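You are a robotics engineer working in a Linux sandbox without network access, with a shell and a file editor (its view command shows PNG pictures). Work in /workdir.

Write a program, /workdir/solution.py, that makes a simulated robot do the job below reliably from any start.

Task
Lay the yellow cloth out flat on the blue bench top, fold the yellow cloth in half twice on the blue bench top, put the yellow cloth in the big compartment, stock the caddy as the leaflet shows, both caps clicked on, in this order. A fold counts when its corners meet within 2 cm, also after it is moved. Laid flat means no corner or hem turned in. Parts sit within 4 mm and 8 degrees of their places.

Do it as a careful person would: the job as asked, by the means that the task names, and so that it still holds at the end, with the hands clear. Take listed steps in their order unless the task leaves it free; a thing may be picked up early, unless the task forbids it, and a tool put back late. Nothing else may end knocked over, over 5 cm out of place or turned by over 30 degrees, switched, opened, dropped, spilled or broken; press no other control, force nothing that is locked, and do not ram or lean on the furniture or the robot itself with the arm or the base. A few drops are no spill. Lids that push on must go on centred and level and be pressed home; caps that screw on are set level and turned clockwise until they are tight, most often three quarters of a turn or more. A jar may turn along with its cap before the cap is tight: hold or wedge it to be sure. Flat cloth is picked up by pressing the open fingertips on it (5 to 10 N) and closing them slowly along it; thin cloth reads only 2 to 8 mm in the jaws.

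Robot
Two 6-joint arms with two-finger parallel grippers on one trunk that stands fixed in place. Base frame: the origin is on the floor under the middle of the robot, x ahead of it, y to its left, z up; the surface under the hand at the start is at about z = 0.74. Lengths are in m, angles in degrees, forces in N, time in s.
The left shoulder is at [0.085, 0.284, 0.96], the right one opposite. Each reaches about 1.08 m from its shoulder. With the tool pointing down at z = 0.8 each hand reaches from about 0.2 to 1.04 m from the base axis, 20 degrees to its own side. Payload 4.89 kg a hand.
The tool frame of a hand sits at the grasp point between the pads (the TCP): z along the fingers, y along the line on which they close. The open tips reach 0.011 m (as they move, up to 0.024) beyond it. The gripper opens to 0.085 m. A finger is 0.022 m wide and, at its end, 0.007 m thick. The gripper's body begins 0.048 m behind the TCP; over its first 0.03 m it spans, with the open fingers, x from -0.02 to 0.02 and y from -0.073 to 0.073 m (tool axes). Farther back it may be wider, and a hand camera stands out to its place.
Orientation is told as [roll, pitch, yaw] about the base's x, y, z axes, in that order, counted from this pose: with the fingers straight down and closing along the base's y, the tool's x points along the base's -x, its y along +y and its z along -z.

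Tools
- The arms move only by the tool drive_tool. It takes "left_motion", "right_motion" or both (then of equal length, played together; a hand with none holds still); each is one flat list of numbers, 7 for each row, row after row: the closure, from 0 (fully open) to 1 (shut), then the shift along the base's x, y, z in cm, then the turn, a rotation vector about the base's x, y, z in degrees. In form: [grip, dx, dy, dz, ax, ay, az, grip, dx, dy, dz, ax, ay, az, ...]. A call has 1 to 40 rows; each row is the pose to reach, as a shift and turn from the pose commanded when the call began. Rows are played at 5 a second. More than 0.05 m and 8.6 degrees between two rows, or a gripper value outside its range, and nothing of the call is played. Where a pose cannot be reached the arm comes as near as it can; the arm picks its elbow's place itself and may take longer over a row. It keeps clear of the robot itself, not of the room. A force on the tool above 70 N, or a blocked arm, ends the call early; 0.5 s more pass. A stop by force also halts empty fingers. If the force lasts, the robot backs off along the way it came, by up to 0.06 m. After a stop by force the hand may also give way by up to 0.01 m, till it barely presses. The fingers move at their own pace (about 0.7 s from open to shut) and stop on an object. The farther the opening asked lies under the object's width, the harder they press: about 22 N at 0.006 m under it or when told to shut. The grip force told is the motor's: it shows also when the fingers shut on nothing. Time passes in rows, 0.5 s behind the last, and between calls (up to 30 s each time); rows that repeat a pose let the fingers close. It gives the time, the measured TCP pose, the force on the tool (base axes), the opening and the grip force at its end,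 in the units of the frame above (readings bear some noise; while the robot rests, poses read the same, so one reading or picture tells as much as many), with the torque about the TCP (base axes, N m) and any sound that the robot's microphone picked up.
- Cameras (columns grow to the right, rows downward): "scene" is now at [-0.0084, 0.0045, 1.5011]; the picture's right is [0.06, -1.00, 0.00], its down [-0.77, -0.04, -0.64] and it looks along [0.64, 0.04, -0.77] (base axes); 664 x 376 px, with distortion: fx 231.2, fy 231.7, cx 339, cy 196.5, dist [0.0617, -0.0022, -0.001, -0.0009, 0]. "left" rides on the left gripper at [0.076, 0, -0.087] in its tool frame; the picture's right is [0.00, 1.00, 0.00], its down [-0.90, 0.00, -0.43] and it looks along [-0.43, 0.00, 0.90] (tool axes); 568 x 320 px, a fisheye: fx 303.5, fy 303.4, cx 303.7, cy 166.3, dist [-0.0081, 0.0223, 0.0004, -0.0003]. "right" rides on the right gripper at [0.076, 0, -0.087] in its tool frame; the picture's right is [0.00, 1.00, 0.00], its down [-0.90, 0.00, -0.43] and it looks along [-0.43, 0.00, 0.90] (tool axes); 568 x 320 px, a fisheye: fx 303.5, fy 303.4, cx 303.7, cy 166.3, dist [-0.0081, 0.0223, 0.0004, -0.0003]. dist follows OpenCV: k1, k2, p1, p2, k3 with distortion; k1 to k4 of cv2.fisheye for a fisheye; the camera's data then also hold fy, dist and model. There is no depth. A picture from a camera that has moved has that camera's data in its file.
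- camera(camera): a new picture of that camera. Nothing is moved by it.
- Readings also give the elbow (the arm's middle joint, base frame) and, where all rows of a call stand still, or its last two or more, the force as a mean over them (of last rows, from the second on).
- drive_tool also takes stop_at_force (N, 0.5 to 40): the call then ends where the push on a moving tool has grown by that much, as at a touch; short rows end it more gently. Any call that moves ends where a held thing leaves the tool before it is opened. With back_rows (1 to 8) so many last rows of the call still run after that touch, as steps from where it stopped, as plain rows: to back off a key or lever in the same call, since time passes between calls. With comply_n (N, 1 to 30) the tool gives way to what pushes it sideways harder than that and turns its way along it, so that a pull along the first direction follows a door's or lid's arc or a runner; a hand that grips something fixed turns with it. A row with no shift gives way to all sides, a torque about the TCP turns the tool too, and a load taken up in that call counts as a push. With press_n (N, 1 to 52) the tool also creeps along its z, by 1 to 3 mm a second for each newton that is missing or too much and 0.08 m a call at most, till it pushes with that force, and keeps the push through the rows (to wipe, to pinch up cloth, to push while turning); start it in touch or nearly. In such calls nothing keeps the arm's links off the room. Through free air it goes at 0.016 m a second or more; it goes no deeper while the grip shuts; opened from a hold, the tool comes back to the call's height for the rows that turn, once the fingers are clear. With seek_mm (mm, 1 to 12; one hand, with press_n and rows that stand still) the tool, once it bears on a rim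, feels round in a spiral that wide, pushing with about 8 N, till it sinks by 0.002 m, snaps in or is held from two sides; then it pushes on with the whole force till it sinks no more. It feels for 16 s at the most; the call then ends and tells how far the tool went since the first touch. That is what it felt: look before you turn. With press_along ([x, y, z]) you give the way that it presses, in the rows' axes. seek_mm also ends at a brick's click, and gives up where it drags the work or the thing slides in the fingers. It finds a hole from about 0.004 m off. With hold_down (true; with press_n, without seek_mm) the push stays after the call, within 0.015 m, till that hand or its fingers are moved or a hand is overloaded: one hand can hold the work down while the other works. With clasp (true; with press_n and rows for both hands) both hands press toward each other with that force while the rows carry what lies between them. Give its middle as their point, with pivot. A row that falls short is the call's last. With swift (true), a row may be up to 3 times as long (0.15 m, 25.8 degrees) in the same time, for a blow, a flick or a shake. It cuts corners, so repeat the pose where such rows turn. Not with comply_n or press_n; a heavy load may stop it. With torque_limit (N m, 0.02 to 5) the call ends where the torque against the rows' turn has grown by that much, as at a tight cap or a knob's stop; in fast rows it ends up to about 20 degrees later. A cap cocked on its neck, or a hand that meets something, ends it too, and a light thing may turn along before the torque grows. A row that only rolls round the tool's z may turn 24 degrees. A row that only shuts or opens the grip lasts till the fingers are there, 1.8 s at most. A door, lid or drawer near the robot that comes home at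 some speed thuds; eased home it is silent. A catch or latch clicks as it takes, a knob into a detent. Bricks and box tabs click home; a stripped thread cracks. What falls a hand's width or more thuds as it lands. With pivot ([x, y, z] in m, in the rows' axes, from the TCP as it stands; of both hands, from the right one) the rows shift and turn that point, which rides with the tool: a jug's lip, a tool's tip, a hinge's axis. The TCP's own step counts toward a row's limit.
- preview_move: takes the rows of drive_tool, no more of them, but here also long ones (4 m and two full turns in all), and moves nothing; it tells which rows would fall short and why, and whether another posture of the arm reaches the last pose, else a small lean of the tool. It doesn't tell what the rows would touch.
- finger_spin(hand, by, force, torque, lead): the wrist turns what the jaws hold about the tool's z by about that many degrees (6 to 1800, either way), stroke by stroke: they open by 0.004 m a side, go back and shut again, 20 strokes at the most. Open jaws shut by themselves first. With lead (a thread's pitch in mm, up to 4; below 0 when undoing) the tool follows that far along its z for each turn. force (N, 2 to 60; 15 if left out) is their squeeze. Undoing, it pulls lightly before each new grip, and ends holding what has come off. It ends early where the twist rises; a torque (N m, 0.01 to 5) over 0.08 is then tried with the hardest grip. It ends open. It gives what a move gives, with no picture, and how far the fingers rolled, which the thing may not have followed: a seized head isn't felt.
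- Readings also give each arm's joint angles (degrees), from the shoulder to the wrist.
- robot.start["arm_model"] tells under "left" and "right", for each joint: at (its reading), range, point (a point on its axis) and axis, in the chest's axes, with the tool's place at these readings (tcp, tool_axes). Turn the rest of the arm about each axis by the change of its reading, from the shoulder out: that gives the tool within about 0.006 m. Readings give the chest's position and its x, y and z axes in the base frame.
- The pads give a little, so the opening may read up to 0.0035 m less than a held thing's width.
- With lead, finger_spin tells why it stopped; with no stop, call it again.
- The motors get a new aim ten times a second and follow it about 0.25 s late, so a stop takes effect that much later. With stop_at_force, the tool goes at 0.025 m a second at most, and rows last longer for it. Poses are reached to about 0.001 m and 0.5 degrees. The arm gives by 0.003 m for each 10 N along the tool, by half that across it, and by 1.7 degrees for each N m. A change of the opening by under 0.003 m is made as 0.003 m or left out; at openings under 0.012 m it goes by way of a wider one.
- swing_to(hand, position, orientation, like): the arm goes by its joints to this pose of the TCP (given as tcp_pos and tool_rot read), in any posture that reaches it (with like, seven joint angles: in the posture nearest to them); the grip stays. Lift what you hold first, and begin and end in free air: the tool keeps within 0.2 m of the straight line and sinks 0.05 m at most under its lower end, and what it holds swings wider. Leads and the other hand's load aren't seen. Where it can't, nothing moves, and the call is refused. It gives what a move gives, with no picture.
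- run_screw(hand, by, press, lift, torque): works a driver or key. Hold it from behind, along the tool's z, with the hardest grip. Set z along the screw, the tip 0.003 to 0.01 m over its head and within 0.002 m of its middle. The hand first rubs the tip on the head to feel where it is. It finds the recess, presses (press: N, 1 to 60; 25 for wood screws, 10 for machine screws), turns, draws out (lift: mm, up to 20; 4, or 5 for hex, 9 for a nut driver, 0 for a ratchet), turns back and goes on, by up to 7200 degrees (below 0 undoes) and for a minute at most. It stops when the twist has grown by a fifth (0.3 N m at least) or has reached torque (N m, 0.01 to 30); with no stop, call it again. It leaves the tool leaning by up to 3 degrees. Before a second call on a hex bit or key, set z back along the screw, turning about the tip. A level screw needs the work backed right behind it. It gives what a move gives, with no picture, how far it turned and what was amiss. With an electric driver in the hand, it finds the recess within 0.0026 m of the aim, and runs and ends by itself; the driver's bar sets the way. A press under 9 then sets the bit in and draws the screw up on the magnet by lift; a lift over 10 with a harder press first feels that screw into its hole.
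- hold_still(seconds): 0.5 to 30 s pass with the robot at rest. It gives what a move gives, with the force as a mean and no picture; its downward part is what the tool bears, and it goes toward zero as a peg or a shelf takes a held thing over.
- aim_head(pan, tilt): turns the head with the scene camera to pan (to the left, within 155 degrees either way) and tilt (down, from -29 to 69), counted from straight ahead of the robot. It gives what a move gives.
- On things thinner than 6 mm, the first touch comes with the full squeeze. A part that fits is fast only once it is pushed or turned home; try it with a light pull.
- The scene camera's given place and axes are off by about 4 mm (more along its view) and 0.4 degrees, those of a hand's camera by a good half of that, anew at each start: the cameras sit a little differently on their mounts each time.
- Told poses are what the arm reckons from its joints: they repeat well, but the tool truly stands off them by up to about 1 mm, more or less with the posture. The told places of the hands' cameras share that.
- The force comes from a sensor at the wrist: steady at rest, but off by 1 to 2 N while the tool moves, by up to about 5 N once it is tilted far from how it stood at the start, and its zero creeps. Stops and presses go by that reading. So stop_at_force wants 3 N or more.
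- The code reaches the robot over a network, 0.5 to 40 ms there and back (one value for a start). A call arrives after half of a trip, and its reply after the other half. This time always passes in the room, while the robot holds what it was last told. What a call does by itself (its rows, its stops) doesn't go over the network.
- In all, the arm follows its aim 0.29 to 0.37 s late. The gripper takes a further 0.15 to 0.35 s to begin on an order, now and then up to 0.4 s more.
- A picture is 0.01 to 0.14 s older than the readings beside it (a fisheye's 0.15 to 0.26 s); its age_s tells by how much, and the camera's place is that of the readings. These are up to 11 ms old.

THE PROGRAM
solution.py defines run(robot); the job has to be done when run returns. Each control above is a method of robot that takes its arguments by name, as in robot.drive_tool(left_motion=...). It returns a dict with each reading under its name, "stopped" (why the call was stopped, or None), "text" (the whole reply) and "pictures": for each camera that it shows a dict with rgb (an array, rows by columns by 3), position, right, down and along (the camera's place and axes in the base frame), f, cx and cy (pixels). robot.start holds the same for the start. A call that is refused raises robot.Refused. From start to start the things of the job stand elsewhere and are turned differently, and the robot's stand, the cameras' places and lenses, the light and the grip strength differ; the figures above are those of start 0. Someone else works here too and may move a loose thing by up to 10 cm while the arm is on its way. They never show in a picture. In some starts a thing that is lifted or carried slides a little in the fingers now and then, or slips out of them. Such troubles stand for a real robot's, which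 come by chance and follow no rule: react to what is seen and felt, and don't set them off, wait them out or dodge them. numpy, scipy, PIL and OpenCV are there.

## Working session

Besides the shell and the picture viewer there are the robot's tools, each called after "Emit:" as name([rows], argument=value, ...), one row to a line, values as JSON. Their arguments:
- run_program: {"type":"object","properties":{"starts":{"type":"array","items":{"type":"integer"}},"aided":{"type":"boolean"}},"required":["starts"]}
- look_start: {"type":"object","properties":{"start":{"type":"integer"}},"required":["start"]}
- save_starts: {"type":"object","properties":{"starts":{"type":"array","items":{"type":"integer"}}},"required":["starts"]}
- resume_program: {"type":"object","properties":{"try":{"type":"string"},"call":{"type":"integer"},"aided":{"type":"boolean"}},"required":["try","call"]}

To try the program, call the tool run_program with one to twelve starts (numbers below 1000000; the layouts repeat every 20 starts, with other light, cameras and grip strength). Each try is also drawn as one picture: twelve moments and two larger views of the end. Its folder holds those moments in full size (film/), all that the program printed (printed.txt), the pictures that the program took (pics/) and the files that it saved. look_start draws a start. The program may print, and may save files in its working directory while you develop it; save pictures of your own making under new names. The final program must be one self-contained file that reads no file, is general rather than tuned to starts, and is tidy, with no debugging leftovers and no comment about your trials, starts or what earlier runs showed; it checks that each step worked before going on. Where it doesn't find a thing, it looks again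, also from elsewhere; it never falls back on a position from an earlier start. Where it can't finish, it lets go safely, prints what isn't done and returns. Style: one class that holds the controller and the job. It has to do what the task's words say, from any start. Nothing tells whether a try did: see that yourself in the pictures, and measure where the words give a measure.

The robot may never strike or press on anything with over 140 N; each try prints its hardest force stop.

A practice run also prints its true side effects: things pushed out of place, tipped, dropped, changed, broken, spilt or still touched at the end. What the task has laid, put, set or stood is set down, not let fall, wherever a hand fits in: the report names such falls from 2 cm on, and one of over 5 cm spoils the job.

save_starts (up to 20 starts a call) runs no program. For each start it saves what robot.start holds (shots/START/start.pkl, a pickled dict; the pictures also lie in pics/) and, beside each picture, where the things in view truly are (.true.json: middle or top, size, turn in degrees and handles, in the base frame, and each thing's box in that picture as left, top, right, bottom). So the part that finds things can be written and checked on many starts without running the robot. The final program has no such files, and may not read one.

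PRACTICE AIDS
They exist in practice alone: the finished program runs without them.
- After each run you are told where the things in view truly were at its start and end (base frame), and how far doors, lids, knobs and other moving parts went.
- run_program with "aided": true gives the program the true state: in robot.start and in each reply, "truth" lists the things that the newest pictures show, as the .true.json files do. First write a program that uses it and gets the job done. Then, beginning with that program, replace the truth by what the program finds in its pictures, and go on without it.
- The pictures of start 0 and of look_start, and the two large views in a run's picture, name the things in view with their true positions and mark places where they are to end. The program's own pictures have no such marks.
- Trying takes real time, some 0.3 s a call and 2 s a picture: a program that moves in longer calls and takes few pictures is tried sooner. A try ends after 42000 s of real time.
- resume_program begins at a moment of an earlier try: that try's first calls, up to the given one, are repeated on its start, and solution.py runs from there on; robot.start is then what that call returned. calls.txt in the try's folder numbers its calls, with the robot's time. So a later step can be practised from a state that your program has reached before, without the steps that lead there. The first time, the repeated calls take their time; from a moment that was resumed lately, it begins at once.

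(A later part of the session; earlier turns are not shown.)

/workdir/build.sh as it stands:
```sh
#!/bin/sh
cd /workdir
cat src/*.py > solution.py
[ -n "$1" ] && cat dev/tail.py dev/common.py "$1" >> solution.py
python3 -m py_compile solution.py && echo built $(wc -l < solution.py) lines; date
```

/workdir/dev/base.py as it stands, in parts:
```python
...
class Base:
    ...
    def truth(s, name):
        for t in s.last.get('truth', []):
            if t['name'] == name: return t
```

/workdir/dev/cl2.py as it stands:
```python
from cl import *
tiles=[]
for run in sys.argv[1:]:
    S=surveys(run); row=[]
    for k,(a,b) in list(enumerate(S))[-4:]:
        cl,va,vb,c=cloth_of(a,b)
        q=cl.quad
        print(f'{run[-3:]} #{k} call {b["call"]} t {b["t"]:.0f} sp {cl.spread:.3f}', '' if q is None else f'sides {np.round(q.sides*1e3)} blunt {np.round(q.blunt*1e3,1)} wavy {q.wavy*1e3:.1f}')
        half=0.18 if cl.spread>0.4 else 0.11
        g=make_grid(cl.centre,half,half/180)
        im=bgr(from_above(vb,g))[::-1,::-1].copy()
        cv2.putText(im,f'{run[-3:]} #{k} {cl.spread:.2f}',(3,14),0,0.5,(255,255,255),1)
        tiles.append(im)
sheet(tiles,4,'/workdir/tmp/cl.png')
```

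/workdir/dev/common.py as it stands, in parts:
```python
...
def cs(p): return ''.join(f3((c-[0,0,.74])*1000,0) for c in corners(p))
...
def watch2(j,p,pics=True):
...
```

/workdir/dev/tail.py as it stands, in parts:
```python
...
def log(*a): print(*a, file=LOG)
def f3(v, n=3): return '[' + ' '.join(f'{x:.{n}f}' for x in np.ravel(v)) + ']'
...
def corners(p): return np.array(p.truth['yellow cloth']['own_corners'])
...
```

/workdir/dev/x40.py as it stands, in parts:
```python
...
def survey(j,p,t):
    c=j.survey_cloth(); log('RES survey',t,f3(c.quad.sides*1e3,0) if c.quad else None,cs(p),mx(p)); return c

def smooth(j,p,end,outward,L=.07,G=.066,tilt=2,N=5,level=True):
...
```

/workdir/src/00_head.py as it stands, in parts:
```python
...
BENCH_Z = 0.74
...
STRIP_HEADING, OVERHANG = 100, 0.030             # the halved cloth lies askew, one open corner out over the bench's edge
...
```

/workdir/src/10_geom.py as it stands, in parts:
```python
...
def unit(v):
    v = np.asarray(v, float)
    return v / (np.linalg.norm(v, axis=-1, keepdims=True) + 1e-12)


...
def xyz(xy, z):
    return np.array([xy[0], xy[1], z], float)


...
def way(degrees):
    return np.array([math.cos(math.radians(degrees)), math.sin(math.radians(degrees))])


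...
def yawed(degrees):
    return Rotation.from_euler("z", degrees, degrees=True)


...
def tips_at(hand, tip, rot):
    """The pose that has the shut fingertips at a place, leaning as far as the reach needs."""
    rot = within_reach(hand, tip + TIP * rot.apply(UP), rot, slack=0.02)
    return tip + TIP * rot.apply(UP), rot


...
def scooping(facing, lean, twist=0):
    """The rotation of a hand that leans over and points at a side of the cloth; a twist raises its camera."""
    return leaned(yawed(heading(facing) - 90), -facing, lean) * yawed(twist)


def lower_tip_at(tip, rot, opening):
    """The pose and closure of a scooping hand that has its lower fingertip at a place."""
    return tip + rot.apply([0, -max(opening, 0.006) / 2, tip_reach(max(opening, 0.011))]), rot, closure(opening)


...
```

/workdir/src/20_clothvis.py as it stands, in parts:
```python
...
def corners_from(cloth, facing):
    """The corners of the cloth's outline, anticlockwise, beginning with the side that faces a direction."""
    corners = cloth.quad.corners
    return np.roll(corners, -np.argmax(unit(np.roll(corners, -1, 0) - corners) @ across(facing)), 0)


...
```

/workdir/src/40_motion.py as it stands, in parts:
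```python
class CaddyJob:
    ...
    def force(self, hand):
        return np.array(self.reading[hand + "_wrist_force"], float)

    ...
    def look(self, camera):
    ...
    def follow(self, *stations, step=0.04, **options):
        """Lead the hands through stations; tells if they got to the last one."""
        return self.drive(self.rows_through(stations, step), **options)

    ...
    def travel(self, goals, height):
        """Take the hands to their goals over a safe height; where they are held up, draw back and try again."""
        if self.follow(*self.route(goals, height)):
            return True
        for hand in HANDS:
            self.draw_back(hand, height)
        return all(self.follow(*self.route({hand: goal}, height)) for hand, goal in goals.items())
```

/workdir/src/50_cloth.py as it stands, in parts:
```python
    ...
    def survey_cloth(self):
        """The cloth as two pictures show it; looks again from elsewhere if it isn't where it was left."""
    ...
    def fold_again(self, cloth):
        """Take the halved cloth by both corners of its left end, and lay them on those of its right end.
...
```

```bash
cd /workdir; ls -d runs/06[245]_*; grep -n "scoop\|fold_again" -A1 runs/065_start181/log.txt | grep -v "^--" | cut -c1-260 | head -70
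```

```text
runs/062_start120
runs/062_start122
runs/062_start123
runs/062_start124
runs/062_start132
runs/062_start133
runs/062_start134
runs/062_start135
runs/062_start136
runs/062_start137
runs/062_start139
runs/062_start141
runs/064_start160
runs/064_start161
runs/064_start163
runs/064_start165
runs/064_start166
runs/064_start167
runs/064_start168
runs/064_start169
runs/064_start170
runs/064_start171
runs/064_start178
runs/064_start179
runs/065_start181
runs/065_start182
runs/065_start183
runs/065_start184
runs/065_start187
runs/065_start188
runs/065_start189
runs/065_start191
runs/065_start192
runs/065_start194
runs/065_start195
runs/065_start197
245:#191 t415.8 fold_again<work_on L[0.4518 0.0259 0.9997][0 0 -168] F[0.9 0.1 -0.7] T[-0.05 0.15 0.03] g85.1/0 
246-RES hem [263 -195] over [26 27]
247:#192 t421.1 scoop<scoop R[0.2737 -0.1945 0.8190][-51 9 18] F[0.2 -2.1 1.3] T[0.28 0.07 -0.03] g84.8/0 
248:#193 t428.7 scoop<scoop R[0.2738 -0.2386 0.7807][-51 9 18] F[0.2 -2.0 0.6] T[0.19 0.06 -0.05] g84.8/0 
249:#194 t431.2 scoop<scoop R[0.2605 -0.2078 0.7601][-52 9 18] F[0.4 -2.7 3.7] T[0.19 0.01 -0.05] g2.5/41 
250:RES scoop True 85.1 2.5  [312 -492 1][306 -484 5][257 -203 26][256 -213 18]  tips [451 27 236][264 -226 5]
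251:#195 t433.3 fold_again<work_on R[0.2718 -0.2415 0.7758][2 4 12] F[0.3 0.3 -0.3] T[-0.10 0.04 0.01] g2.5/41 
252:#196 t436.8 pinch<fold_again L[0.3772 -0.1840 0.8140][5 0 -168] F[0.8 0.2 0.2] T[-0.10 0.12 0.01] g34.4/0 
253:#197 t437.8 pinch<fold_again L[0.3773 -0.1842 0.7791][5 0 -168] F[0.1 -1.0 -0.7] T[0.09 0.02 0.02] g34.4/0 
254:#198 t439.1 pinch<fold_again L[0.3775 -0.1844 0.7664][5 0 -168] F[1.0 0.2 0.2] T[-0.08 0.14 0.01] g34.4/0 
255:#199 t449.4 pinch<fold_again L[0.3804 -0.1989 0.7654][5 0 -169] F[1.1 0.8 6.4] T[-0.09 0.19 -0.06] g2.5/41 
256:#200 t450.7 pinch<fold_again L[0.3831 -0.2122 0.7877][-0 -0 -168] F[0.2 0.5 -0.6] T[-0.17 0.03 -0.01] g2.5/40 
257-  > pinch -> True 2.5 2.5
259:#201 t456.5 fold_again<work_on L[0.4292 -0.4162 0.8012][6 -2 -169] F[-0.1 0.2 -0.4] T[-0.06 0.03 0.00] g2.5/41 R[0.3129 -0.4525 0.8021][32 -0 12] F[-0.8 1.0 0.8] T[-0.20 -0.19 0.00] g2.5/41 
260:#202 camera left fold_again<work_on
261:#203 camera right fold_again<work_on
262-   .. drift_seen [6.5 1.3] 0.0s
266:#204 t458.3 fold_again<work_on L[0.4374 -0.4346 0.7745][9 2 -168] F[0.4 -0.1 -0.5] T[-0.01 0.07 -0.03] g2.5/41 R[0.3244 -0.4729 0.7746][38 -0 12] F[-0.9 1.2 0.9] T[-0.20 -0.20 0.00] g2.5/41 
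267-RES held 2.5 2.5  [313 -490 1][308 -483 4][322 -477 39][318 -472 32]  max 41  tips [439 -438 11][321 -459 16]
270:  > fold_again -> None
271-#207 t468.1 view_cloth<survey_cloth L[0.4498 0.0425 1.0497][0 -0 0] F[0.3 0.3 -0.9] T[-0.10 0.05 0.00] g85.1/0 R[0.3070 -0.5078 0.9583][0 26 -90] F[-0.8 0.6 -0.3] T[-0.04 -0.16 -0.02] g85.1/0 
286:  > plan_scoop -> RES [-38 75] lean 38 [312 -490 1][307 -484 2][320 -497 12][318 -488 11]
287-#220 t479.2 take_by_fold<stow R[0.3960 -0.4325 0.7710][0 -22 96] F[-0.7 0.6 0.1] T[-0.07 -0.13 0.00] g40.0/0 
```

```bash
cd /workdir; cat > dev/e40.py <<'E'
import re,glob,numpy as np
def arrs(l): return [np.array(x.split(),float) for x in re.findall(r'\[([^\]]*)\]',l)]
rows=[]
for f in sorted(glob.glob('runs/06[245]_*/log.txt')):
    L=open(f).read().split('\n')
    for i,l in enumerate(L):
        if l.startswith('RES scoop True'):
            A=arrs(l); C=np.array(A[:4]); T=A[5]
            hem=[x for x in L[:i] if x.startswith('RES hem')][-1]
            held=next((x for x in L[i:i+40] if x.startswith('RES held')),None)
            sv=next((x for x in L[i:i+60] if 'survey_cloth' in x and '->' in x),None)
            pre=[x for x in L[:i] if 'survey_cloth ->' in x][-1]
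            if not held or not sv: continue
            B=arrs(held); D=np.array(B[:4]); T2=B[5]
            idx=np.argsort(np.linalg.norm(C-T,axis=1))[:2]
            z=arrs(sv.split('z')[-1])[0]; zp=arrs(pre.split('z')[-1])[0]
            top=idx[np.argmax(z[idx])]; oth=idx[0] if top==idx[1] else idx[1]
            rows.append((z[top],f[5:17],f'z top {z[top]:3.0f} oth {z[oth]:3.0f} | pre z {zp[top]:4.0f} {zp[oth]:4.0f} over {arrs(hem)[1]} | scooped {C[top]-T} {C[oth]-T} | held {D[top]-T2} {D[oth]-T2} | max {arrs(sv.split("|")[1])[0].max():.0f}'))
for r in sorted(rows): print(r[1],r[2])
E
python dev/e40.py
```

```text
064_start178 z top   5 oth   3 | pre z   -7   -4 over [19. 22.] | scooped [-3. 20. 14.] [-1. 24. 17.] | held [  4. -15.  21.] [  6. -16.  22.] | max 31
065_start195 z top   7 oth   4 | pre z    9   12 over [13. 29.] | scooped [ 9. 17.  7.] [-1. 28. 20.] | held [15. -8. 14.] [  8. -19.  25.] | max 22
064_start168 z top   8 oth   7 | pre z   -6   -5 over [27. 28.] | scooped [-6. 25. 20.] [-5. 26. 23.] | held [  2. -21.  27.] [  2. -21.  26.] | max 17
065_start184 z top   8 oth   8 | pre z  -23  -19 over [17. 17.] | scooped [-6. 22. 18.] [-10.  20.  19.] | held [  0. -19.  24.] [ -5. -18.  21.] | max 11
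065_start184 z top   9 oth   7 | pre z  -16  -12 over [22. 24.] | scooped [-8. 20. 18.] [-10.  20.  20.] | held [ -1. -19.  24.] [ -4. -19.  21.] | max 9
062_start122 z top  10 oth   8 | pre z  -10   -9 over [25. 26.] | scooped [-8. 12. 13.] [-10.  18.  20.] | held [ -3. -14.  17.] [ -4. -19.  21.] | max 13
062_start139 z top  10 oth   9 | pre z   -7   -5 over [26. 27.] | scooped [-8. 23. 19.] [-9. 25. 22.] | held [  0. -20.  26.] [ -1. -20.  25.] | max 9
064_start160 z top  10 oth   9 | pre z   -2   -4 over [26. 29.] | scooped [-9. 24. 21.] [-8. 20. 17.] | held [ -2. -20.  25.] [ -1. -17.  23.] | max 14
062_start123 z top  11 oth  11 | pre z  -10    1 over [25. 27.] | scooped [-9. 20. 17.] [-8. 24. 21.] | held [ -3. -18.  24.] [ -1. -19.  24.] | max 11
062_start124 z top  11 oth   9 | pre z  -10  -11 over [16. 21.] | scooped [ 1. 24. 17.] [-6. 18. 16.] | held [  8. -18.  24.] [ -1. -15.  18.] | max 14
062_start137 z top  11 oth   5 | pre z  -16  -12 over [24. 26.] | scooped [-8. 22. 19.] [-12.  19.  19.] | held [  0. -20.  25.] [ -5. -18.  20.] | max 12
064_start161 z top  11 oth  10 | pre z  -20  -15 over [19. 22.] | scooped [-7. 22. 18.] [-8. 20. 18.] | held [  0. -17.  25.] [ -3. -16.  20.] | max 10
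064_start166 z top  11 oth  11 | pre z   -7   -5 over [26. 26.] | scooped [-9. 17. 16.] [-8. 19. 18.] | held [ -3. -16.  20.] [ -3. -17.  20.] | max 12
064_start167 z top  11 oth   7 | pre z    0    6 over [27. 27.] | scooped [-1. 27. 21.] [-4. 23. 20.] | held [  7. -21.  28.] [  2. -18.  23.] | max 11
065_start194 z top  11 oth   3 | pre z  -22   -7 over [18. 26.] | scooped [-6. 17. 15.] [-9. 20. 19.] | held [ -2. -14.  19.] [ -4. -17.  20.] | max 10
062_start134 z top  12 oth   5 | pre z   -8   -2 over [26. 29.] | scooped [-9. 17. 15.] [-12.  19.  19.] | held [ -3. -16.  20.] [ -6. -18.  21.] | max 13
062_start141 z top  12 oth   9 | pre z   -5    3 over [23. 26.] | scooped [-6. 16. 13.] [-10.  23.  20.] | held [ -1. -14.  20.] [ -3. -19.  25.] | max 14
065_start181 z top  12 oth  11 | pre z   -5   -5 over [26. 27.] | scooped [-7. 23. 21.] [-8. 13. 13.] | held [  1. -18.  23.] [ -3. -13.  16.] | max 21
065_start189 z top  12 oth   6 | pre z  -13   -2 over [24. 27.] | scooped [-8. 20. 16.] [-10.  15.  15.] | held [ -1. -18.  23.] [ -5. -14.  16.] | max 19
065_start191 z top  12 oth  11 | pre z  -18  -14 over [21. 23.] | scooped [-6. 17. 16.] [-11.  18.  19.] | held [  0. -16.  21.] [ -6. -18.  21.] | max 13
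065_start192 z top  12 oth   4 | pre z  -14    6 over [23. 24.] | scooped [-8. 22. 18.] [ 3. 15. 10.] | held [ -1. -19.  24.] [  6. -10.  12.] | max 18
062_start132 z top  13 oth  10 | pre z  -15  -11 over [22. 23.] | scooped [-7. 18. 17.] [-8. 14. 15.] | held [ -1. -17.  22.] [ -4. -13.  15.] | max 14
062_start135 z top  13 oth   2 | pre z  -17   -5 over [16. 26.] | scooped [-3. 20. 14.] [-5. 26. 21.] | held [  4. -15.  21.] [  3. -19.  25.] | max 14
064_start169 z top  13 oth   8 | pre z  -18   -8 over [23. 27.] | scooped [-7. 24. 19.] [-7. 23. 20.] | held [  1. -20.  27.] [ -1. -19.  23.] | max 21
065_start182 z top  13 oth   8 | pre z  -13   -3 over [21. 29.] | scooped [-5. 20. 16.] [-10.  22.  21.] | held [  2. -16.  22.] [ -3. -19.  23.] | max 14
064_start165 z top  14 oth  10 | pre z   -9   -7 over [23. 25.] | scooped [-8. 12. 14.] [-8. 17. 19.] | held [ -4. -13.  17.] [ -3. -16.  19.] | max 18
064_start179 z top  14 oth   9 | pre z  -19  -12 over [21. 23.] | scooped [-6. 24. 19.] [-8. 23. 20.] | held [  3. -19.  27.] [ -1. -18.  23.] | max 13
065_start188 z top  15 oth  14 | pre z  -20  -16 over [19. 23.] | scooped [-7. 21. 18.] [-11.  18.  19.] | held [  0. -18.  25.] [ -5. -17.  21.] | max 14
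062_start133 z top  16 oth  14 | pre z  -17  -15 over [18. 21.] | scooped [-6. 22. 18.] [-10.  19.  18.] | held [  1. -17.  24.] [ -5. -16.  19.] | max 15
065_start183 z top  17 oth  14 | pre z  -16  -10 over [26. 27.] | scooped [-9. 22. 18.] [-10.  22.  20.] | held [ -1. -20.  26.] [ -3. -19.  23.] | max 18
065_start197 z top  17 oth  12 | pre z  -18  -13 over [25. 26.] | scooped [-7. 24. 21.] [-10.  22.  21.] | held [  1. -22.  28.] [ -4. -20.  24.] | max 20
064_start170 z top  18 oth  15 | pre z  -18   -6 over [24. 29.] | scooped [-9. 21. 17.] [-11.  21.  19.] | held [ -1. -17.  23.] [ -5. -17.  21.] | max 16
065_start187 z top  20 oth  17 | pre z  -18   -9 over [15. 21.] | scooped [-6. 19. 15.] [-4. 13. 11.] | held [  0. -15.  20.] [-2. -8. 10.] | max 18
062_start136 z top  21 oth  12 | pre z   -5   -4 over [28. 30.] | scooped [-9. 11. 12.] [-12.  20.  21.] | held [ -6. -13.  15.] [ -6. -20.  22.] | max 18
064_start171 z top  21 oth  11 | pre z  -22   -9 over [ 9. 20.] | scooped [-6. 21. 17.] [11. 13.  6.] | held [  1. -18.  24.] [13. -4.  9.] | max 29
```

```bash
cd /workdir; python dev/cl.py 070_start202 | cut -c1-150; awk '$4=="camera"{printf "%s(%s) ", $1,$2}' runs/070_start202/calls.txt | cut -c1-1200; echo; python dev/cl.py 070_start210 | cut -c1-150;  awk '$4=="camera"{printf "%s(%s) ", $1,$2}' runs/070_start210/calls.txt | cut -c1-1200
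```

```text
202 #0 call 34 t 66 sp 0.200 sides [144. 136.  82. 264.] blunt [29.4  5.8 14.4  8. ] wavy 25.6
202 #1 call 55 t 125 sp 0.357 
202 #2 call 73 t 172 sp 0.865 sides [273. 252. 282. 288.] blunt [10.1  0.7  1.4 10.6] wavy 4.5
202 #3 call 93 t 212 sp 0.975 sides [291. 292. 289. 289.] blunt [4.5 2.9 1.  0.5] wavy 1.9
202 #4 call 114 t 255 sp 0.952 sides [292. 289. 293. 275.] blunt [5.7 3.9 8.1 0.6] wavy 5.9
202 #5 call 134 t 296 sp 0.891 sides [298. 274. 263. 279.] blunt [ 7.8  0.9  1.1 14.8] wavy 12.6
202 #6 call 154 t 337 sp 0.982 sides [292. 287. 293. 293.] blunt [4.2 3.9 0.8 3.3] wavy 3.3
202 #7 call 171 t 372 sp 0.501 sides [296. 147. 295. 147.] blunt [15.2  5.6  1.3  0.1] wavy 4.6
202 #8 call 191 t 439 sp 0.260 sides [153. 149. 150. 149.] blunt [2.5 2.8 7.4 1.6] wavy 3.0
202 #9 call 211 t 509 sp 0.281 sides [158. 156. 160. 150.] blunt [3.7 2.6 9.2 2.6] wavy 2.1
2(4.3) 3(4.5) 5(9.6) 7(11.8) 9(13.8) 11(17.8) 13(23.7) 15(27.7) 17(30.5) 19(33.3) 21(36.0) 23(38.6) 26(54.1) 28(57.3) 30(59.8) 32(63.8) 34(65.8) 53(122.1) 55(124.6) 71(169.0) 73(171.6) 91(209.5) 93(212.0) 112(252.4) 114(254.9) 132(293.4) 134(296.0) 152(334.2) 154(336.8) 158(343.5) 159(343.6) 169(369.6) 171(372.1) 183(425.6) 184(425.6) 189(437.0) 191(439.0) 197(457.2) 209(506.9) 211(508.9) 214(520.2) 216(522.3) 218(525.5) 220(528.1) 222(530.8) 224(533.4) 226(543.4) 228(548.0) 232(556.4) 237(567.3) 239(571.1) 241(575.0) 245(582.4) 250(592.1) 252(596.8) 254(599.0) 258(606.7) 263(614.8) 271(628.4) 273(631.6) 277(638.0) 286(652.6) 288(656.9) 290(659.3) 294(667.8) 299(678.4) 301(681.8) 303(683.8) 307(691.0) 312(698.1) 319(708.8) 321(711.0) 325(717.2) 330(726.5) 

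210 #0 call 34 t 64 sp 0.251 sides [148. 144. 118. 287.] blunt [27.4  5.1 21.2 19.4] wavy 24.3
210 #1 call 55 t 123 sp 0.374 
210 #2 call 73 t 167 sp 0.545 
210 #3 call 90 t 205 sp 0.626 sides [222. 275. 277. 173.] blunt [ 7.  12.  15.9  1.5] wavy 11.1
210 #4 call 108 t 249 sp 0.798 sides [277. 268. 226. 283.] blunt [ 5.6 11.4  1.2  3.2] wavy 6.3
210 #5 call 128 t 291 sp 0.938 sides [299. 295. 270. 278.] blunt [ 2.6  5.5 11.4  2.1] wavy 12.4
210 #6 call 149 t 337 sp 0.980 sides [287. 296. 292. 290.] blunt [0.6 3.2 2.9 2.1] wavy 2.1
210 #7 call 166 t 368 sp 0.510 sides [299. 149. 294. 149.] blunt [10.5  4.3  1.7  1.6] wavy 4.8
210 #8 call 186 t 425 sp 0.257 sides [150. 145. 148. 152.] blunt [3.4 0.6 2.5 1.6] wavy 1.8
210 #9 call 206 t 493 sp 0.277 sides [157. 151. 158. 152.] blunt [5.  1.  2.8 2.7] wavy 1.2
2(4.3) 3(4.4) 5(9.7) 7(11.9) 9(13.9) 11(17.9) 13(23.8) 15(27.7) 17(30.4) 19(33.0) 21(35.7) 23(38.3) 26(52.7) 28(55.8) 30(58.3) 32(62.3) 34(64.2) 53(121.5) 55(123.4) 71(164.1) 73(166.6) 88(202.7) 90(205.2) 106(246.4) 108(248.9) 126(288.8) 128(291.3) 147(334.2) 149(336.7) 153(343.3) 154(343.3) 164(365.6) 166(368.1) 178(410.4) 179(410.4) 184(422.7) 186(424.6) 192(442.2) 204(490.9) 206(492.8) 209(503.3) 211(505.5) 213(508.6) 215(511.2) 217(513.8) 219(516.4) 221(525.9) 223(530.5) 227(540.5) 232(551.2) 234(555.1) 236(558.9) 240(565.8) 245(575.4) 247(581.4) 249(583.6) 253(591.2) 258(599.5) 265(610.5) 267(613.7) 271(620.5) 276(629.6) 278(632.5) 280(636.3) 284(642.9) 289(652.3) 291(655.9) 293(657.9) 297(664.2) 304(674.0) 312(686.2) 314(688.4) 318(694.8) 323(703.9) 
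```

```bash
cd /workdir/dev; python cl2.py 070_start202 070_start210 070_start211 > /dev/null; ls ../runs/070_start202/pics | sed -n 1,200p | tr '\n' ' ' | cut -c1-1500; sed -n 169,192p ../runs/070_start202/calls.txt | tr '\n' ';'
```

```text
000_left.json 000_left.png 000_right.json 000_right.png 000_scene.json 000_scene.png 002_scene.json 002_scene.png 003_scene.json 003_scene.png 006_left.json 006_left.png 008_left.json 008_left.png 010_left.json 010_left.png 013_left.json 013_left.png 016_left.json 016_left.png 018_left.json 018_left.png 021_left.json 021_left.png 023_left.json 023_left.png 026_left.json 026_left.png 028_left.json 028_left.png 033_right.json 033_right.png 035_right.json 035_right.png 038_right.json 038_right.png 040_right.json 040_right.png 043_right.json 043_right.png 070_right.json 070_right.png 072_right.json 072_right.png 093_right.json 093_right.png 095_right.json 095_right.png 116_right.json 116_right.png 119_right.json 119_right.png 141_right.json 141_right.png 143_right.json 143_right.png 163_right.json 163_right.png 165_right.json 165_right.png 185_right.json 185_right.png 187_right.json 187_right.png 192_left.json 192_left.png 193_right.json 193_right.png 204_right.json 204_right.png 206_right.json 206_right.png 220_left.json 220_left.png 221_right.json 221_right.png 226_right.json 226_right.png 228_right.json 228_right.png 235_left.json 235_left.png 249_right.json 249_right.png 251_right.json 251_right.png 254_left.json 254_left.png 257_left.json 257_left.png 259_left.json 259_left.png 261_left.json 261_left.png 263_left.json 263_left.png 265_left.json 265_left.png 267_left.json 267_left.png 269_left.json 269_left.png 274_left.json 274_left.png 279_left.json 279_left.png 281_left.js
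169 369.6 s camera;170 372.1 s drive_tool;171 372.1 s camera;172 378.5 s drive_tool;173 383.8 s drive_tool;174 391.4 s drive_tool;175 394.6 s drive_tool;176 396.7 s drive_tool;177 400.1 s drive_tool;178 401.2 s drive_tool;179 402.5 s drive_tool;180 418.4 s drive_tool;181 419.7 s drive_tool;182 425.5 s drive_tool;183 425.6 s camera;184 425.6 s camera;185 427.4 s drive_tool;186 428.7 s drive_tool;187 430.7 s drive_tool;188 437.0 s drive_tool;189 437.0 s camera;190 438.9 s drive_tool;191 439.0 s camera;192 446.3 s drive_tool;
```

View /workdir/tmp/cl.png

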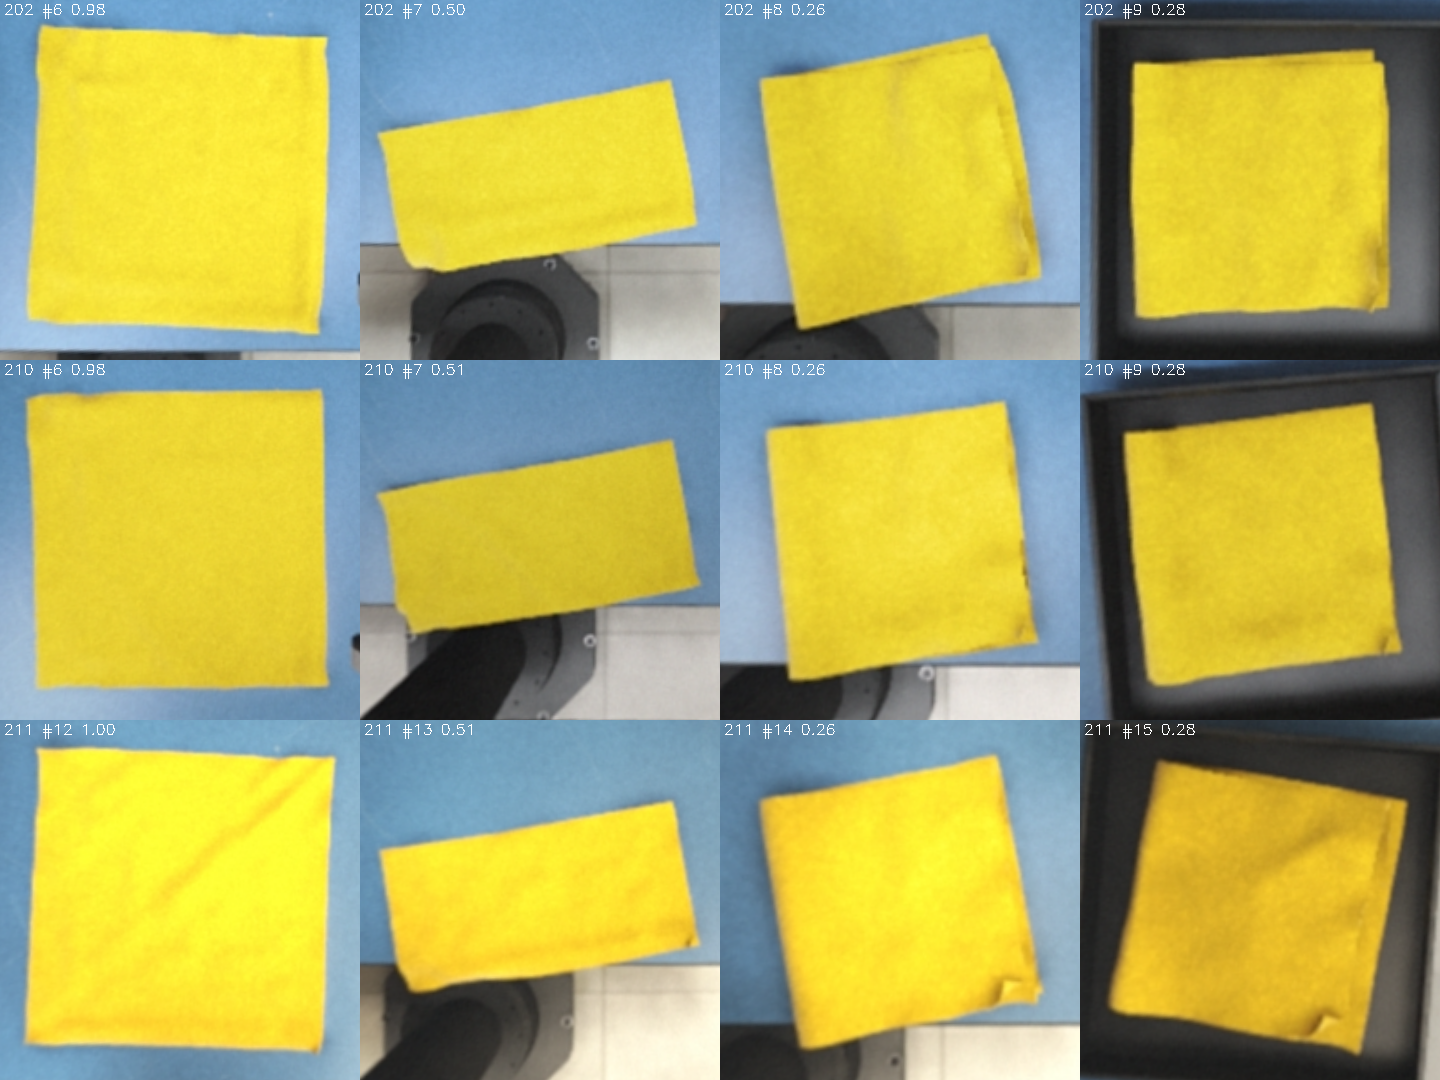

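```bash
cd /workdir; sed -n 60,168p src/10_geom.py; cat dev/cl.py | head -50
```

```text
    corners = np.array([(1, 1), (-1, 1), (-1, -1), (1, -1), (1, 1)]) * half
    return np.vstack([np.linspace(a, b, round(dist(a, b) / step), endpoint=False) for a, b in zip(corners, corners[1:])])


def bezier(*points, count=16):
    """Points along the smooth curve that these points steer."""
    shares, order = np.linspace(0, 1, count)[:, None], len(points) - 1
    return sum(math.comb(order, k) * shares ** k * (1 - shares) ** (order - k) * point for k, point in enumerate(points))


def at_height(points, z):
    return np.insert(np.asarray(points, float), 2, z, -1)


def leaned(rot, toward, degrees):
    """rot, tipped so that the fingers point by so many degrees toward a direction in the plane."""
    axis = np.cross(-UP, xyz(unit(toward[:2]), 0))
    return Rotation.from_rotvec(axis * degrees, degrees=True) * rot


def closure(opening):
    return float(np.clip(1 - opening / FULL_OPENING, 0, 1))


def tip_reach(opening):
    """How far the fingertips reach beyond the TCP; they swing on an arc as they open."""
    return 0.0245 - 0.057 + math.sqrt(0.057 ** 2 - (opening / 2 - 0.0055) ** 2)


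def hand_boxes(opening):
    """Boxes (low corner, high corner) that cover a hand that points down, from its TCP."""
    half, tip = opening / 2, -tip_reach(opening)
    boxes = [(0.011, half + 0.008, 0.0, 0.005), (0.011, half + 0.016, 0.005, 0.035), (0.02, half + 0.028, 0.035, 0.048),
             (0.02, min(half + 0.045, 0.073), 0.048, 0.062), (0.02, 0.073, 0.062, 0.098), (0.045, 0.073, 0.098, 0.13),
             (0.05, 0.05, 0.13, 0.33)]
    camera = (-0.105, -0.03, 0.061), (-0.04, 0.03, 0.125)
    return np.array([((-x, -y, tip + low), (x, y, tip + high)) for x, y, low, high in boxes] + [camera])


def hand_points(pos, rot, opening, count=2):
    shares = np.array(list(itertools.product(np.linspace(0, 1, count), repeat=3)))
    return pos + rot.apply(np.vstack([low + shares * (high - low) for low, high in hand_boxes(opening)]))


def hand_clearance(points, pos, rot, opening):
    """How far a hand keeps from some points."""
    local, boxes = rot.inv().apply(points - pos)[:, None], hand_boxes(opening)
    return float(np.linalg.norm(np.maximum(np.maximum(boxes[:, 0] - local, local - boxes[:, 1]), 0), axis=-1).min())


def arm_heading(hand, wrist):
    """The direction of the plane in which the arm stands when its wrist is at this place."""
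    wrist = wrist - ARM_BASE[hand]
    aside = math.asin(WRIST_ASIDE / max(np.hypot(*wrist[:2]), WRIST_ASIDE))
    return heading(wrist) + SIDE[hand] * math.degrees(aside)


def wrist_joints(hand, pos, rot):
    """The three joints behind a hand at this pose, from its wrist to the forearm's end."""
    fingers = rot.apply(-UP)
    wrist = pos - TOOL_LENGTH * fingers
    normal = xyz(way(arm_heading(hand, wrist) + 90), 0)
    link = wrist - WRIST_LINK * unit(np.cross(fingers, normal))
    return wrist, link, link + SIDE[hand] * WRIST_ASIDE * normal


def arm_clearance(points, hand, pos, rot, opening):
    """How far a hand, its wrist and the forearm's end keep from some points."""
    wrist, link, joint = wrist_joints(hand, pos, rot)
    spine = np.vstack([np.linspace(wrist, link, 5), np.linspace(link, joint + 0.2 * (joint - link), 8)])
    return min(hand_clearance(points, pos, rot, opening), np.linalg.norm(points[:, None] - spine, axis=-1).min() - WRIST_RADIUS)


def arm_slack(hand, pos, rot):
    """How far the arm is from being stretched out, or from meeting the body, with the tool at this pose."""
    wrist, _, joint = wrist_joints(hand, pos, rot)
    return min(ARM_LENGTH - dist(joint, ARM_BASE[hand]), dist(wrist[:2], ARM_BASE[hand][:2]) - 0.262 + 0.22 * (pos[2] - 0.78))


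def within_reach(hand, pos, rot, toward=None, slack=0.015):
    """rot, leaned away from the arm's base (or toward a direction) or back as little as the reach needs."""
    if toward is None:
        toward = pos - ARM_BASE[hand] if dist(pos[:2], ARM_BASE[hand][:2]) > 0.55 else way(180)
    best = -np.inf, rot
    for degrees in range(0, 60, 2):
        turn = leaned(rot, toward, degrees)
        best = max(best, (arm_slack(hand, pos, turn), turn), key=lambda choice: choice[0])
        if best[0] >= slack:
            break
    return best[1]


def tips_at(hand, tip, rot):
    """The pose that has the shut fingertips at a place, leaning as far as the reach needs."""
    rot = within_reach(hand, tip + TIP * rot.apply(UP), rot, slack=0.02)
    return tip + TIP * rot.apply(UP), rot


def tips_over(hand, tip, rot):
    """Like tips_at, but raised by as much as a leaning hand's lower fingertip sinks when it opens a little."""
    rot = tips_at(hand, tip, rot)[1]
    return tips_at(hand, tip + 0.012 * np.abs(rot.inv().apply(UP)[:2]).sum() * UP, rot)


def lay_stations(ends, rots, forward, path, aside=0.0):
    """The hands' poses along a way of laying the cloth down, which leads forward to {hand: its end}."""
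    return [{hand: tips_at(hand, xyz(end - back * forward + [0, aside], BENCH_Z + up), leaned(rots[hand], -forward, lean))
             for hand, end in ends.items()} for back, up, lean in path]

"""offline view of clean runs: surveys"""
import sys,glob,json,os,numpy as np,cv2
sys.path.insert(0,'/workdir/dev')
src=''.join(open(f).read() for f in sorted(glob.glob('/workdir/src/*.py')))
exec(compile(src,'src','exec'))
from PIL import Image
def bgr(a): return np.ascontiguousarray(np.clip(a,0,255).astype(np.uint8)[...,::-1])
def pics(run):
    out=[]
    for f in sorted(glob.glob(f'/workdir/runs/{run}/pics/*.json')):
        if f.endswith('.true.json'): continue
        n,cam=os.path.basename(f)[:-5].split('_')
        d=json.load(open(f)); d['n']=int(n); d['cam']=cam; d['file']=f[:-5]+'.png'
        out.append(d)
    return out
def view(d):
    v=make_view({**d,'rgb':np.array(Image.open(d['file']).convert('RGB'))})
    if d['cam']!='scene':
        # tool axes from the camera's
        r,dn,al=v.axes
        Rc=np.array([[0,1,0],[-0.903,0,-0.429],[-0.429,0,0.903]])
        T=v.axes.T@Rc   # tool->base
        rot=Rotation.from_matrix(T@np.diag([-1,1,-1]))
        pos=v.origin-rot.apply(CAMERA_AT)
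        v.pos,v.rot=pos,rot
        v.valid=np.float32(~finger_shadow(v,pos,rot,0.085))
    return v
def calls(run):
    return [l.split() for l in open(f'/workdir/runs/{run}/calls.txt')]
def surveys(run):
    P=pics(run); out=[]
    cams=[c for c in calls(run) if c[-1]=='camera']
    P=[p for p in P if p['n']>0]
    for p,c in zip(P,cams): p['call'],p['t']=int(c[0]),float(c[1])
    for a,b in zip(P,P[1:]):
        if a['cam']==b['cam']=='right' and a['position'][2]>1.04 and b['position'][2]>1.04 and -0.01<b['position'][0]-a['position'][0]<0.27 and b['call']==a['call']+2 and a['along'][2]<-0.9:
            out.append((a,b))
    return out
def cloth_of(a,b):
    va,vb=view(a),view(b)
    h=vb.origin[2]-BENCH_Z
    c=vb.origin[:2]+[-0.16*h,0.21*h]
    return see_cloth([va,vb],c),va,vb,c
def sheet(tiles,cols,name):
    h,w=tiles[0].shape[:2]
    while len(tiles)%cols: tiles.append(np.zeros((h,w,3),np.uint8))
    cv2.imwrite(name,np.vstack([np.hstack(tiles[i:i+cols]) for i in range(0,len(tiles),cols)]))
if __name__=='__main__':
    tiles=[]
    for run in sys.argv[1:]:
```

```bash
cd /workdir
sed -n '1,/^def release/p' dev/x40.py | sed '$d' > dev/x42base.py
cat >> dev/x42base.py <<'E'
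def halved(j,p):
    p.show=True; j.obstacles=lambda: np.array([[.6,.3,.77]]); j.free[:]=True; j.zone=np.array([.5,-.3])
    j.look('right'); C=corners(p)[:,:2]
    j.cloth_at=(C.mean(0)+[.07,0],.3); j.zone=C.mean(0)+[.15,0]
    c=j.survey_cloth()
    j.bench_edge=p.truth['blue bench top']['top'][0]-.40
    log('RES edge',j.bench_edge,cs(p))
    watch2(j,p,pics=False)
    return c
def stroke(j,p,c,**k):
    far_left,near_left,near_right,far_right=corners_from(c,way(90))
    right,near=unit(near_right-near_left),unit(near_right-far_right)
    smooth(j,p,near_right,unit(right+.8*near),**k)
E
cat dev/x42base.py - > dev/x42.py <<'E'
FOLD_ARC = ((0.1, 0.04, 0, 6), (0.25, 0.085, 0, 12), (0.5, 0.108, 8, 14), (0.77, 0.075, 30, 10), (0.9, 0.036, 45, 4), (1, 0.009, 50, 0))
def exp(j,p):
    c=halved(j,p)
    j.fold_again(c); p.show=False
    c=survey(j,p,'folded')
    stroke(j,p,c,L=.06,G=.082,tilt=1,N=8,level=False)
    survey(j,p,'smoothed')
E
./build.sh dev/x42.py
```

```text
built 2046 lines
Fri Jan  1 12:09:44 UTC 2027
```

Emit:
resume_program(try="070_start202", call=170, aided=true)

```text
start 202: the program ran to its end; ended at 451 s after 35 calls; force stops 0; side effects: none; picture: runs/079_start202/film.png
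truly, at the start (base frame, m): yellow cloth middle [0.731, -0.175, 0.762], its own corners [[0.637, -0.234, 0.741], [0.739, -0.191, 0.741], [0.779, -0.057, 0.742], [0.727, -0.229, 0.741]], 20% lying open; blue bench top top [0.83, 0.27, 0.74], turned -90.0 degrees; big compartment top [0.703, 0.259, 0.748], turned -90.0 degrees; cleaning caddy middle [0.703, 0.2, 0.756], turned -90.0 degrees; spray bottle middle [0.518, 0.303, 0.794], turned -90.0 degrees; dust puffer middle [0.518, 0.242, 0.8], turned -90.0 degrees; gel pot middle [0.518, 0.054, 0.766], turned -90.0 degrees; key brush middle [0.569, 0.424, 0.752], turned 151.0 degrees; swab tube middle [0.459, 0.2, 0.779], turned -178.0 degrees; spray cap middle [0.494, 0.394, 0.752], turned -82.0 degrees; swab tube cap middle [0.496, 0.16, 0.752], turned -179.0 degrees; stock tray middle [0.518, 0.2, 0.746], turned -90.0 degrees
truly, at the end (base frame, m): yellow cloth middle [0.503, -0.315, 0.744], its own corners [[0.446, -0.399, 0.757], [0.448, -0.391, 0.741], [0.449, -0.393, 0.743], [0.444, -0.398, 0.745]], 26% lying open; blue bench top top [0.83, 0.27, 0.74], turned -90.0 degrees; big compartment top [0.703, 0.259, 0.748], turned -90.0 degrees; cleaning caddy middle [0.703, 0.2, 0.756], turned -90.0 degrees; spray bottle middle [0.518, 0.303, 0.794], turned -90.0 degrees; dust puffer middle [0.518, 0.242, 0.8], turned -90.0 degrees; gel pot middle [0.518, 0.054, 0.766], turned -90.0 degrees; key brush middle [0.569, 0.424, 0.752], turned 151.0 degrees; swab tube middle [0.459, 0.2, 0.779], turned -178.0 degrees; spray cap middle [0.494, 0.394, 0.752], turned -82.0 degrees; swab tube cap middle [0.496, 0.16, 0.752], turned -179.0 degrees; stock tray middle [0.518, 0.2, 0.746], turned -90.0 degrees
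```

```bash
cd /workdir; cut -c1-250 runs/079_start202/log.txt | grep -v "^#.*view_cloth"
```

```text
#1 camera right halved
       cloth [411 -104 -20][451 -390 2][454 -392 8][405 -105 -10] open 0.51 top 10
RES edge 0.42999999999999994 [411 -104 -20][451 -390 2][454 -392 8][405 -105 -10]
#6 t383.7 fold_again L[0.6034 0.1229 0.9997][-0 -0 -169] F[0.3 -1.3 0.9] T[0.16 0.05 0.00] g85.2/0 
RES hem [413 -100] over [19 25]
#7 t389.0 scoop<scoop R[0.4237 -0.0993 0.8185][-52 10 17] F[2.0 -2.4 0.6] T[0.34 0.14 -0.07] g82.4/0 
#8 t396.7 scoop<scoop R[0.4236 -0.1438 0.7804][-52 10 17] F[2.1 -3.2 0.5] T[0.39 0.14 -0.12] g82.4/0 
       cloth [411 -110 18][451 -390 2][454 -392 8][411 -112 33] open 0.51 top 33
#9 t399.1 scoop<scoop R[0.4105 -0.1130 0.7610][-52 9 17] F[3.6 -5.0 7.8] T[0.31 0.01 -0.13] g2.8/43 
       cloth [407 -106 27][449 -387 2][451 -389 9][404 -108 28] open 0.51 top 28
RES scoop True 85.2 2.8  [407 -106 27][449 -387 2][451 -389 9][404 -108 28]  tips [604 123 236][414 -131 5]
#10 t401.2 fold_again R[0.4172 -0.1471 0.7754][0 -4 11] F[0.3 -0.8 -1.7] T[0.04 0.05 0.03] g2.4/43 
       cloth [415 -147 46][449 -387 2][451 -389 8][411 -148 43] open 0.47 top 46
#11 t404.7 pinch<fold_again L[0.5294 -0.0889 0.8137][4 -0 -170] F[0.1 -1.0 0.8] T[0.15 0.01 0.02] g34.0/0 
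       cloth [415 -147 45][449 -387 2][451 -389 8][411 -148 43] open 0.47 top 46
#12 t405.8 pinch<fold_again L[0.5298 -0.0893 0.7790][4 -0 -170] F[0.1 -0.9 1.3] T[0.13 0.03 0.02] g34.0/0 
#13 t407.1 pinch<fold_again L[0.5298 -0.0894 0.7669][4 -0 -170] F[0.8 -0.2 1.0] T[0.04 0.11 0.00] g34.0/0 
#14 t412.5 pinch<fold_again L[0.5325 -0.1024 0.7660][4 0 -170] F[0.4 1.1 8.0] T[0.07 0.21 -0.02] g7.6/40 
       cloth [415 -147 45][450 -387 1][452 -389 8][411 -148 43] open 0.45 top 46
#15 t413.8 pinch<fold_again L[0.5346 -0.1161 0.7888][-0 -0 -170] F[0.6 -0.7 0.5] T[0.06 0.08 0.01] g7.2/39 
       cloth [415 -147 45][450 -387 1][451 -389 8][411 -148 43] open 0.45 top 48
RES lift 7.2 2.4  [415 -147 45][450 -387 1][451 -389 8][411 -148 43]  tips [535 -116 25][420 -147 12]
#16 t419.7 fold_again L[0.5759 -0.3220 0.8019][4 -2 -170] F[0.2 -0.9 1.1] T[0.13 0.05 0.02] g7.2/39 R[0.4581 -0.3580 0.8010][45 0 10] F[0.5 -0.4 -2.7] T[0.07 0.09 0.03] g2.4/43 
       cloth [458 -366 69][450 -387 1][452 -389 8][453 -364 66] open 0.25 top 70
#17 camera left fold_again
#18 camera right fold_again
   .. drift_seen [-3.5 -0.6] 0.0s
   .. drift_seen [-0.9 4.9] 0.0s
   .. drift_seen [-1.0 5.3] 0.0s
RES lift 7.2 2.4  [458 -366 69][450 -387 1][452 -389 8][453 -364 66]  tips [576 -324 37][455 -341 44]
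#19 t421.5 fold_again L[0.5747 -0.3423 0.7741][4 2 -170] F[0.2 -0.6 0.2] T[0.07 0.03 0.02] g7.2/40 R[0.4578 -0.3780 0.7728][50 -0 10] F[0.0 -0.4 -1.4] T[-0.06 -0.01 -0.02] g2.4/43 
       cloth [457 -386 41][450 -387 1][452 -389 8][453 -385 37] open 0.25 top 41
RES held 7.2 2.4  [457 -386 41][450 -387 1][452 -389 8][453 -385 37]  max 41  tips [576 -344 10][455 -360 18]
#20 t422.8 open_and_leave<leave L[0.5746 -0.3423 0.7740][4 2 -170] F[0.1 -0.3 0.1] T[0.04 0.00 0.01] g24.4/0 R[0.4578 -0.3779 0.7728][50 0 10] F[-0.2 -0.4 -1.4] T[-0.02 -0.01 -0.03] g24.4/0 
       cloth [458 -380 39][450 -388 1][451 -390 2][452 -386 33] open 0.26 top 39
#21 t424.8 open_and_leave<leave L[0.5790 -0.3733 0.8332][13 5 -169] F[0.6 -1.3 -0.4] T[0.14 0.07 0.01] g24.4/0 R[0.4639 -0.4128 0.8334][50 -0 10] F[0.6 -0.7 -1.6] T[0.05 0.07 0.02] g24.4/0 
       cloth [451 -391 19][450 -388 1][451 -390 4][446 -394 7] open 0.26 top 19
RES survey folded [148 149 153 149] [451 -391 19][450 -388 1][451 -390 4][446 -394 7]  max 18
#26 t436.7 smooth<stroke R[0.4738 -0.3502 0.8080][-1 0 -29] F[-0.1 -2.8 -0.9] T[0.38 -0.01 0.01] g14.4/0 
#27 t438.4 smooth<stroke R[0.4739 -0.3502 0.7709][-1 0 -29] F[0.1 -0.5 0.1] T[0.06 0.02 0.01] g14.4/0 
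#28 t444.2 smooth<stroke R[0.4586 -0.3791 0.7544][-0 -0 -29] F[0.7 1.3 7.4] T[0.48 -0.11 0.04] g83.6/4 
#29 camera right note<smooth
RES stroked [447 -398 17][449 -389 1][450 -392 3][445 -397 4]  max 18 top 18 F [0.7 1.3 7.4]
#30 t445.8 smooth<stroke R[0.4572 -0.3799 0.8019][-1 0 -29] F[0.8 -1.1 -1.4] T[0.15 0.13 -0.01] g82.8/0 
#31 camera right note<smooth
RES smoothed d -119 tilt 1 N 8 [446 -399 17][448 -391 1][449 -393 3][444 -398 5]  max 18 top 18 F [0.8 -1.1 -1.4]
RES survey smoothed [148 150 153 149] [446 -399 17][448 -391 1][449 -393 3][444 -398 5]  max 18
wall 460
```

```bash
cd /workdir
cat dev/x42base.py - > dev/x43.py <<'E'
def two(p):
    C=corners(p)[[0,3]]; return ''.join(f3(((c-[EDGE,Y0,.74])*[-1,1,1])*1000,0) for c in C)
def exp(j,p):
    global EDGE,Y0
    p.show=False; j.obstacles=lambda: np.array([[.6,.3,.77]]); j.free[:]=True; j.zone=np.array([.5,-.3])
    j.look('right'); EDGE=j.bench_edge=.43; Y0=-.100; hem=np.array([.413,Y0])
    log('RES start',two(p))
    def prebend():
        rot=yawed(-90)
        j.travel({'right':(*tips_at('right',xyz([EDGE-.016,Y0-.012],BENCH_Z+.03),rot),1.0)},.83)
        j.follow({'right':tips_at('right',xyz([EDGE-.016,Y0-.012],BENCH_Z-.032),rot)},step=.01,)
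        log('RES bent',two(p),f3(j.force('right'),1))
        j.follow({'right':tips_at('right',xyz([EDGE-.04,Y0-.012],BENCH_Z-.032),rot)},{'right':tips_at('right',xyz([EDGE-.05,Y0-.012],BENCH_Z+.03),rot)},step=.015)
        log('RES prebent',two(p))
    def st(aside,up,out): return {'right':lower_tip_at(xyz(hem+[-out,aside],BENCH_Z+up),scooping(way(STRIP_HEADING),52,12),.082)}
    def trial(name,path):
        j.travel(st(*path[0]),.83)
        j.follow(st(*path[1]),step=.015)
        for q in path[2:]:
            j.follow(st(*q),step=.005); log('RES',name,q,two(p),f3(j.force('right'),1))
        j.look('right')
        j.follow(st(-.02,-.02,.012),st(.014,-.03,.02),st(.014,.04,.02),step=.012); log('RES',name,'left',two(p))
    A=((0.014,0.04,0),(0.014,-0.044,0),(-0.024,-0.044,0),(-0.024,-0.017,0),(-0.03,0.002,0))
    B=((0.014,0.04,0),(0.014,-0.049,0),(-0.027,-0.049,-.001),(-0.024,-0.02,.009),(-0.03,0.002,.007),(-0.03,0.002,0))
    prebend(); trial('B',B)
    prebend(); trial('A',A)
E
./build.sh dev/x43.py
```

```text
built 2065 lines
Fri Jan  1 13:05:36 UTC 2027
```

Emit:
resume_program(try="070_start202", call=170, aided=true)

```text
start 202: the program ran to its end; ended at 422 s after 22 calls; force stops 0; side effects: none; picture: runs/080_start202/film.png
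truly, at the start (base frame, m): yellow cloth middle [0.731, -0.175, 0.762], its own corners [[0.637, -0.234, 0.741], [0.739, -0.191, 0.741], [0.779, -0.057, 0.742], [0.727, -0.229, 0.741]], 20% lying open; blue bench top top [0.83, 0.27, 0.74], turned -90.0 degrees; big compartment top [0.703, 0.259, 0.748], turned -90.0 degrees; cleaning caddy middle [0.703, 0.2, 0.756], turned -90.0 degrees; spray bottle middle [0.518, 0.303, 0.794], turned -90.0 degrees; dust puffer middle [0.518, 0.242, 0.8], turned -90.0 degrees; gel pot middle [0.518, 0.054, 0.766], turned -90.0 degrees; key brush middle [0.569, 0.424, 0.752], turned 151.0 degrees; swab tube middle [0.459, 0.2, 0.779], turned -178.0 degrees; spray cap middle [0.494, 0.394, 0.752], turned -82.0 degrees; swab tube cap middle [0.496, 0.16, 0.752], turned -179.0 degrees; stock tray middle [0.518, 0.2, 0.746], turned -90.0 degrees
truly, at the end (base frame, m): yellow cloth middle [0.487, -0.234, 0.74], its own corners [[0.423, -0.114, 0.703], [0.453, -0.39, 0.741], [0.455, -0.393, 0.747], [0.415, -0.114, 0.704]], 50% lying open; blue bench top top [0.83, 0.27, 0.74], turned -90.0 degrees; big compartment top [0.703, 0.259, 0.748], turned -90.0 degrees; cleaning caddy middle [0.703, 0.2, 0.756], turned -90.0 degrees; spray bottle middle [0.518, 0.303, 0.794], turned -90.0 degrees; dust puffer middle [0.518, 0.242, 0.8], turned -90.0 degrees; gel pot middle [0.518, 0.054, 0.766], turned -90.0 degrees; key brush middle [0.569, 0.424, 0.752], turned 151.0 degrees; swab tube middle [0.459, 0.2, 0.779], turned -178.0 degrees; spray cap middle [0.494, 0.394, 0.752], turned -82.0 degrees; swab tube cap middle [0.496, 0.16, 0.752], turned -179.0 degrees; stock tray middle [0.518, 0.2, 0.746], turned -90.0 degrees
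```

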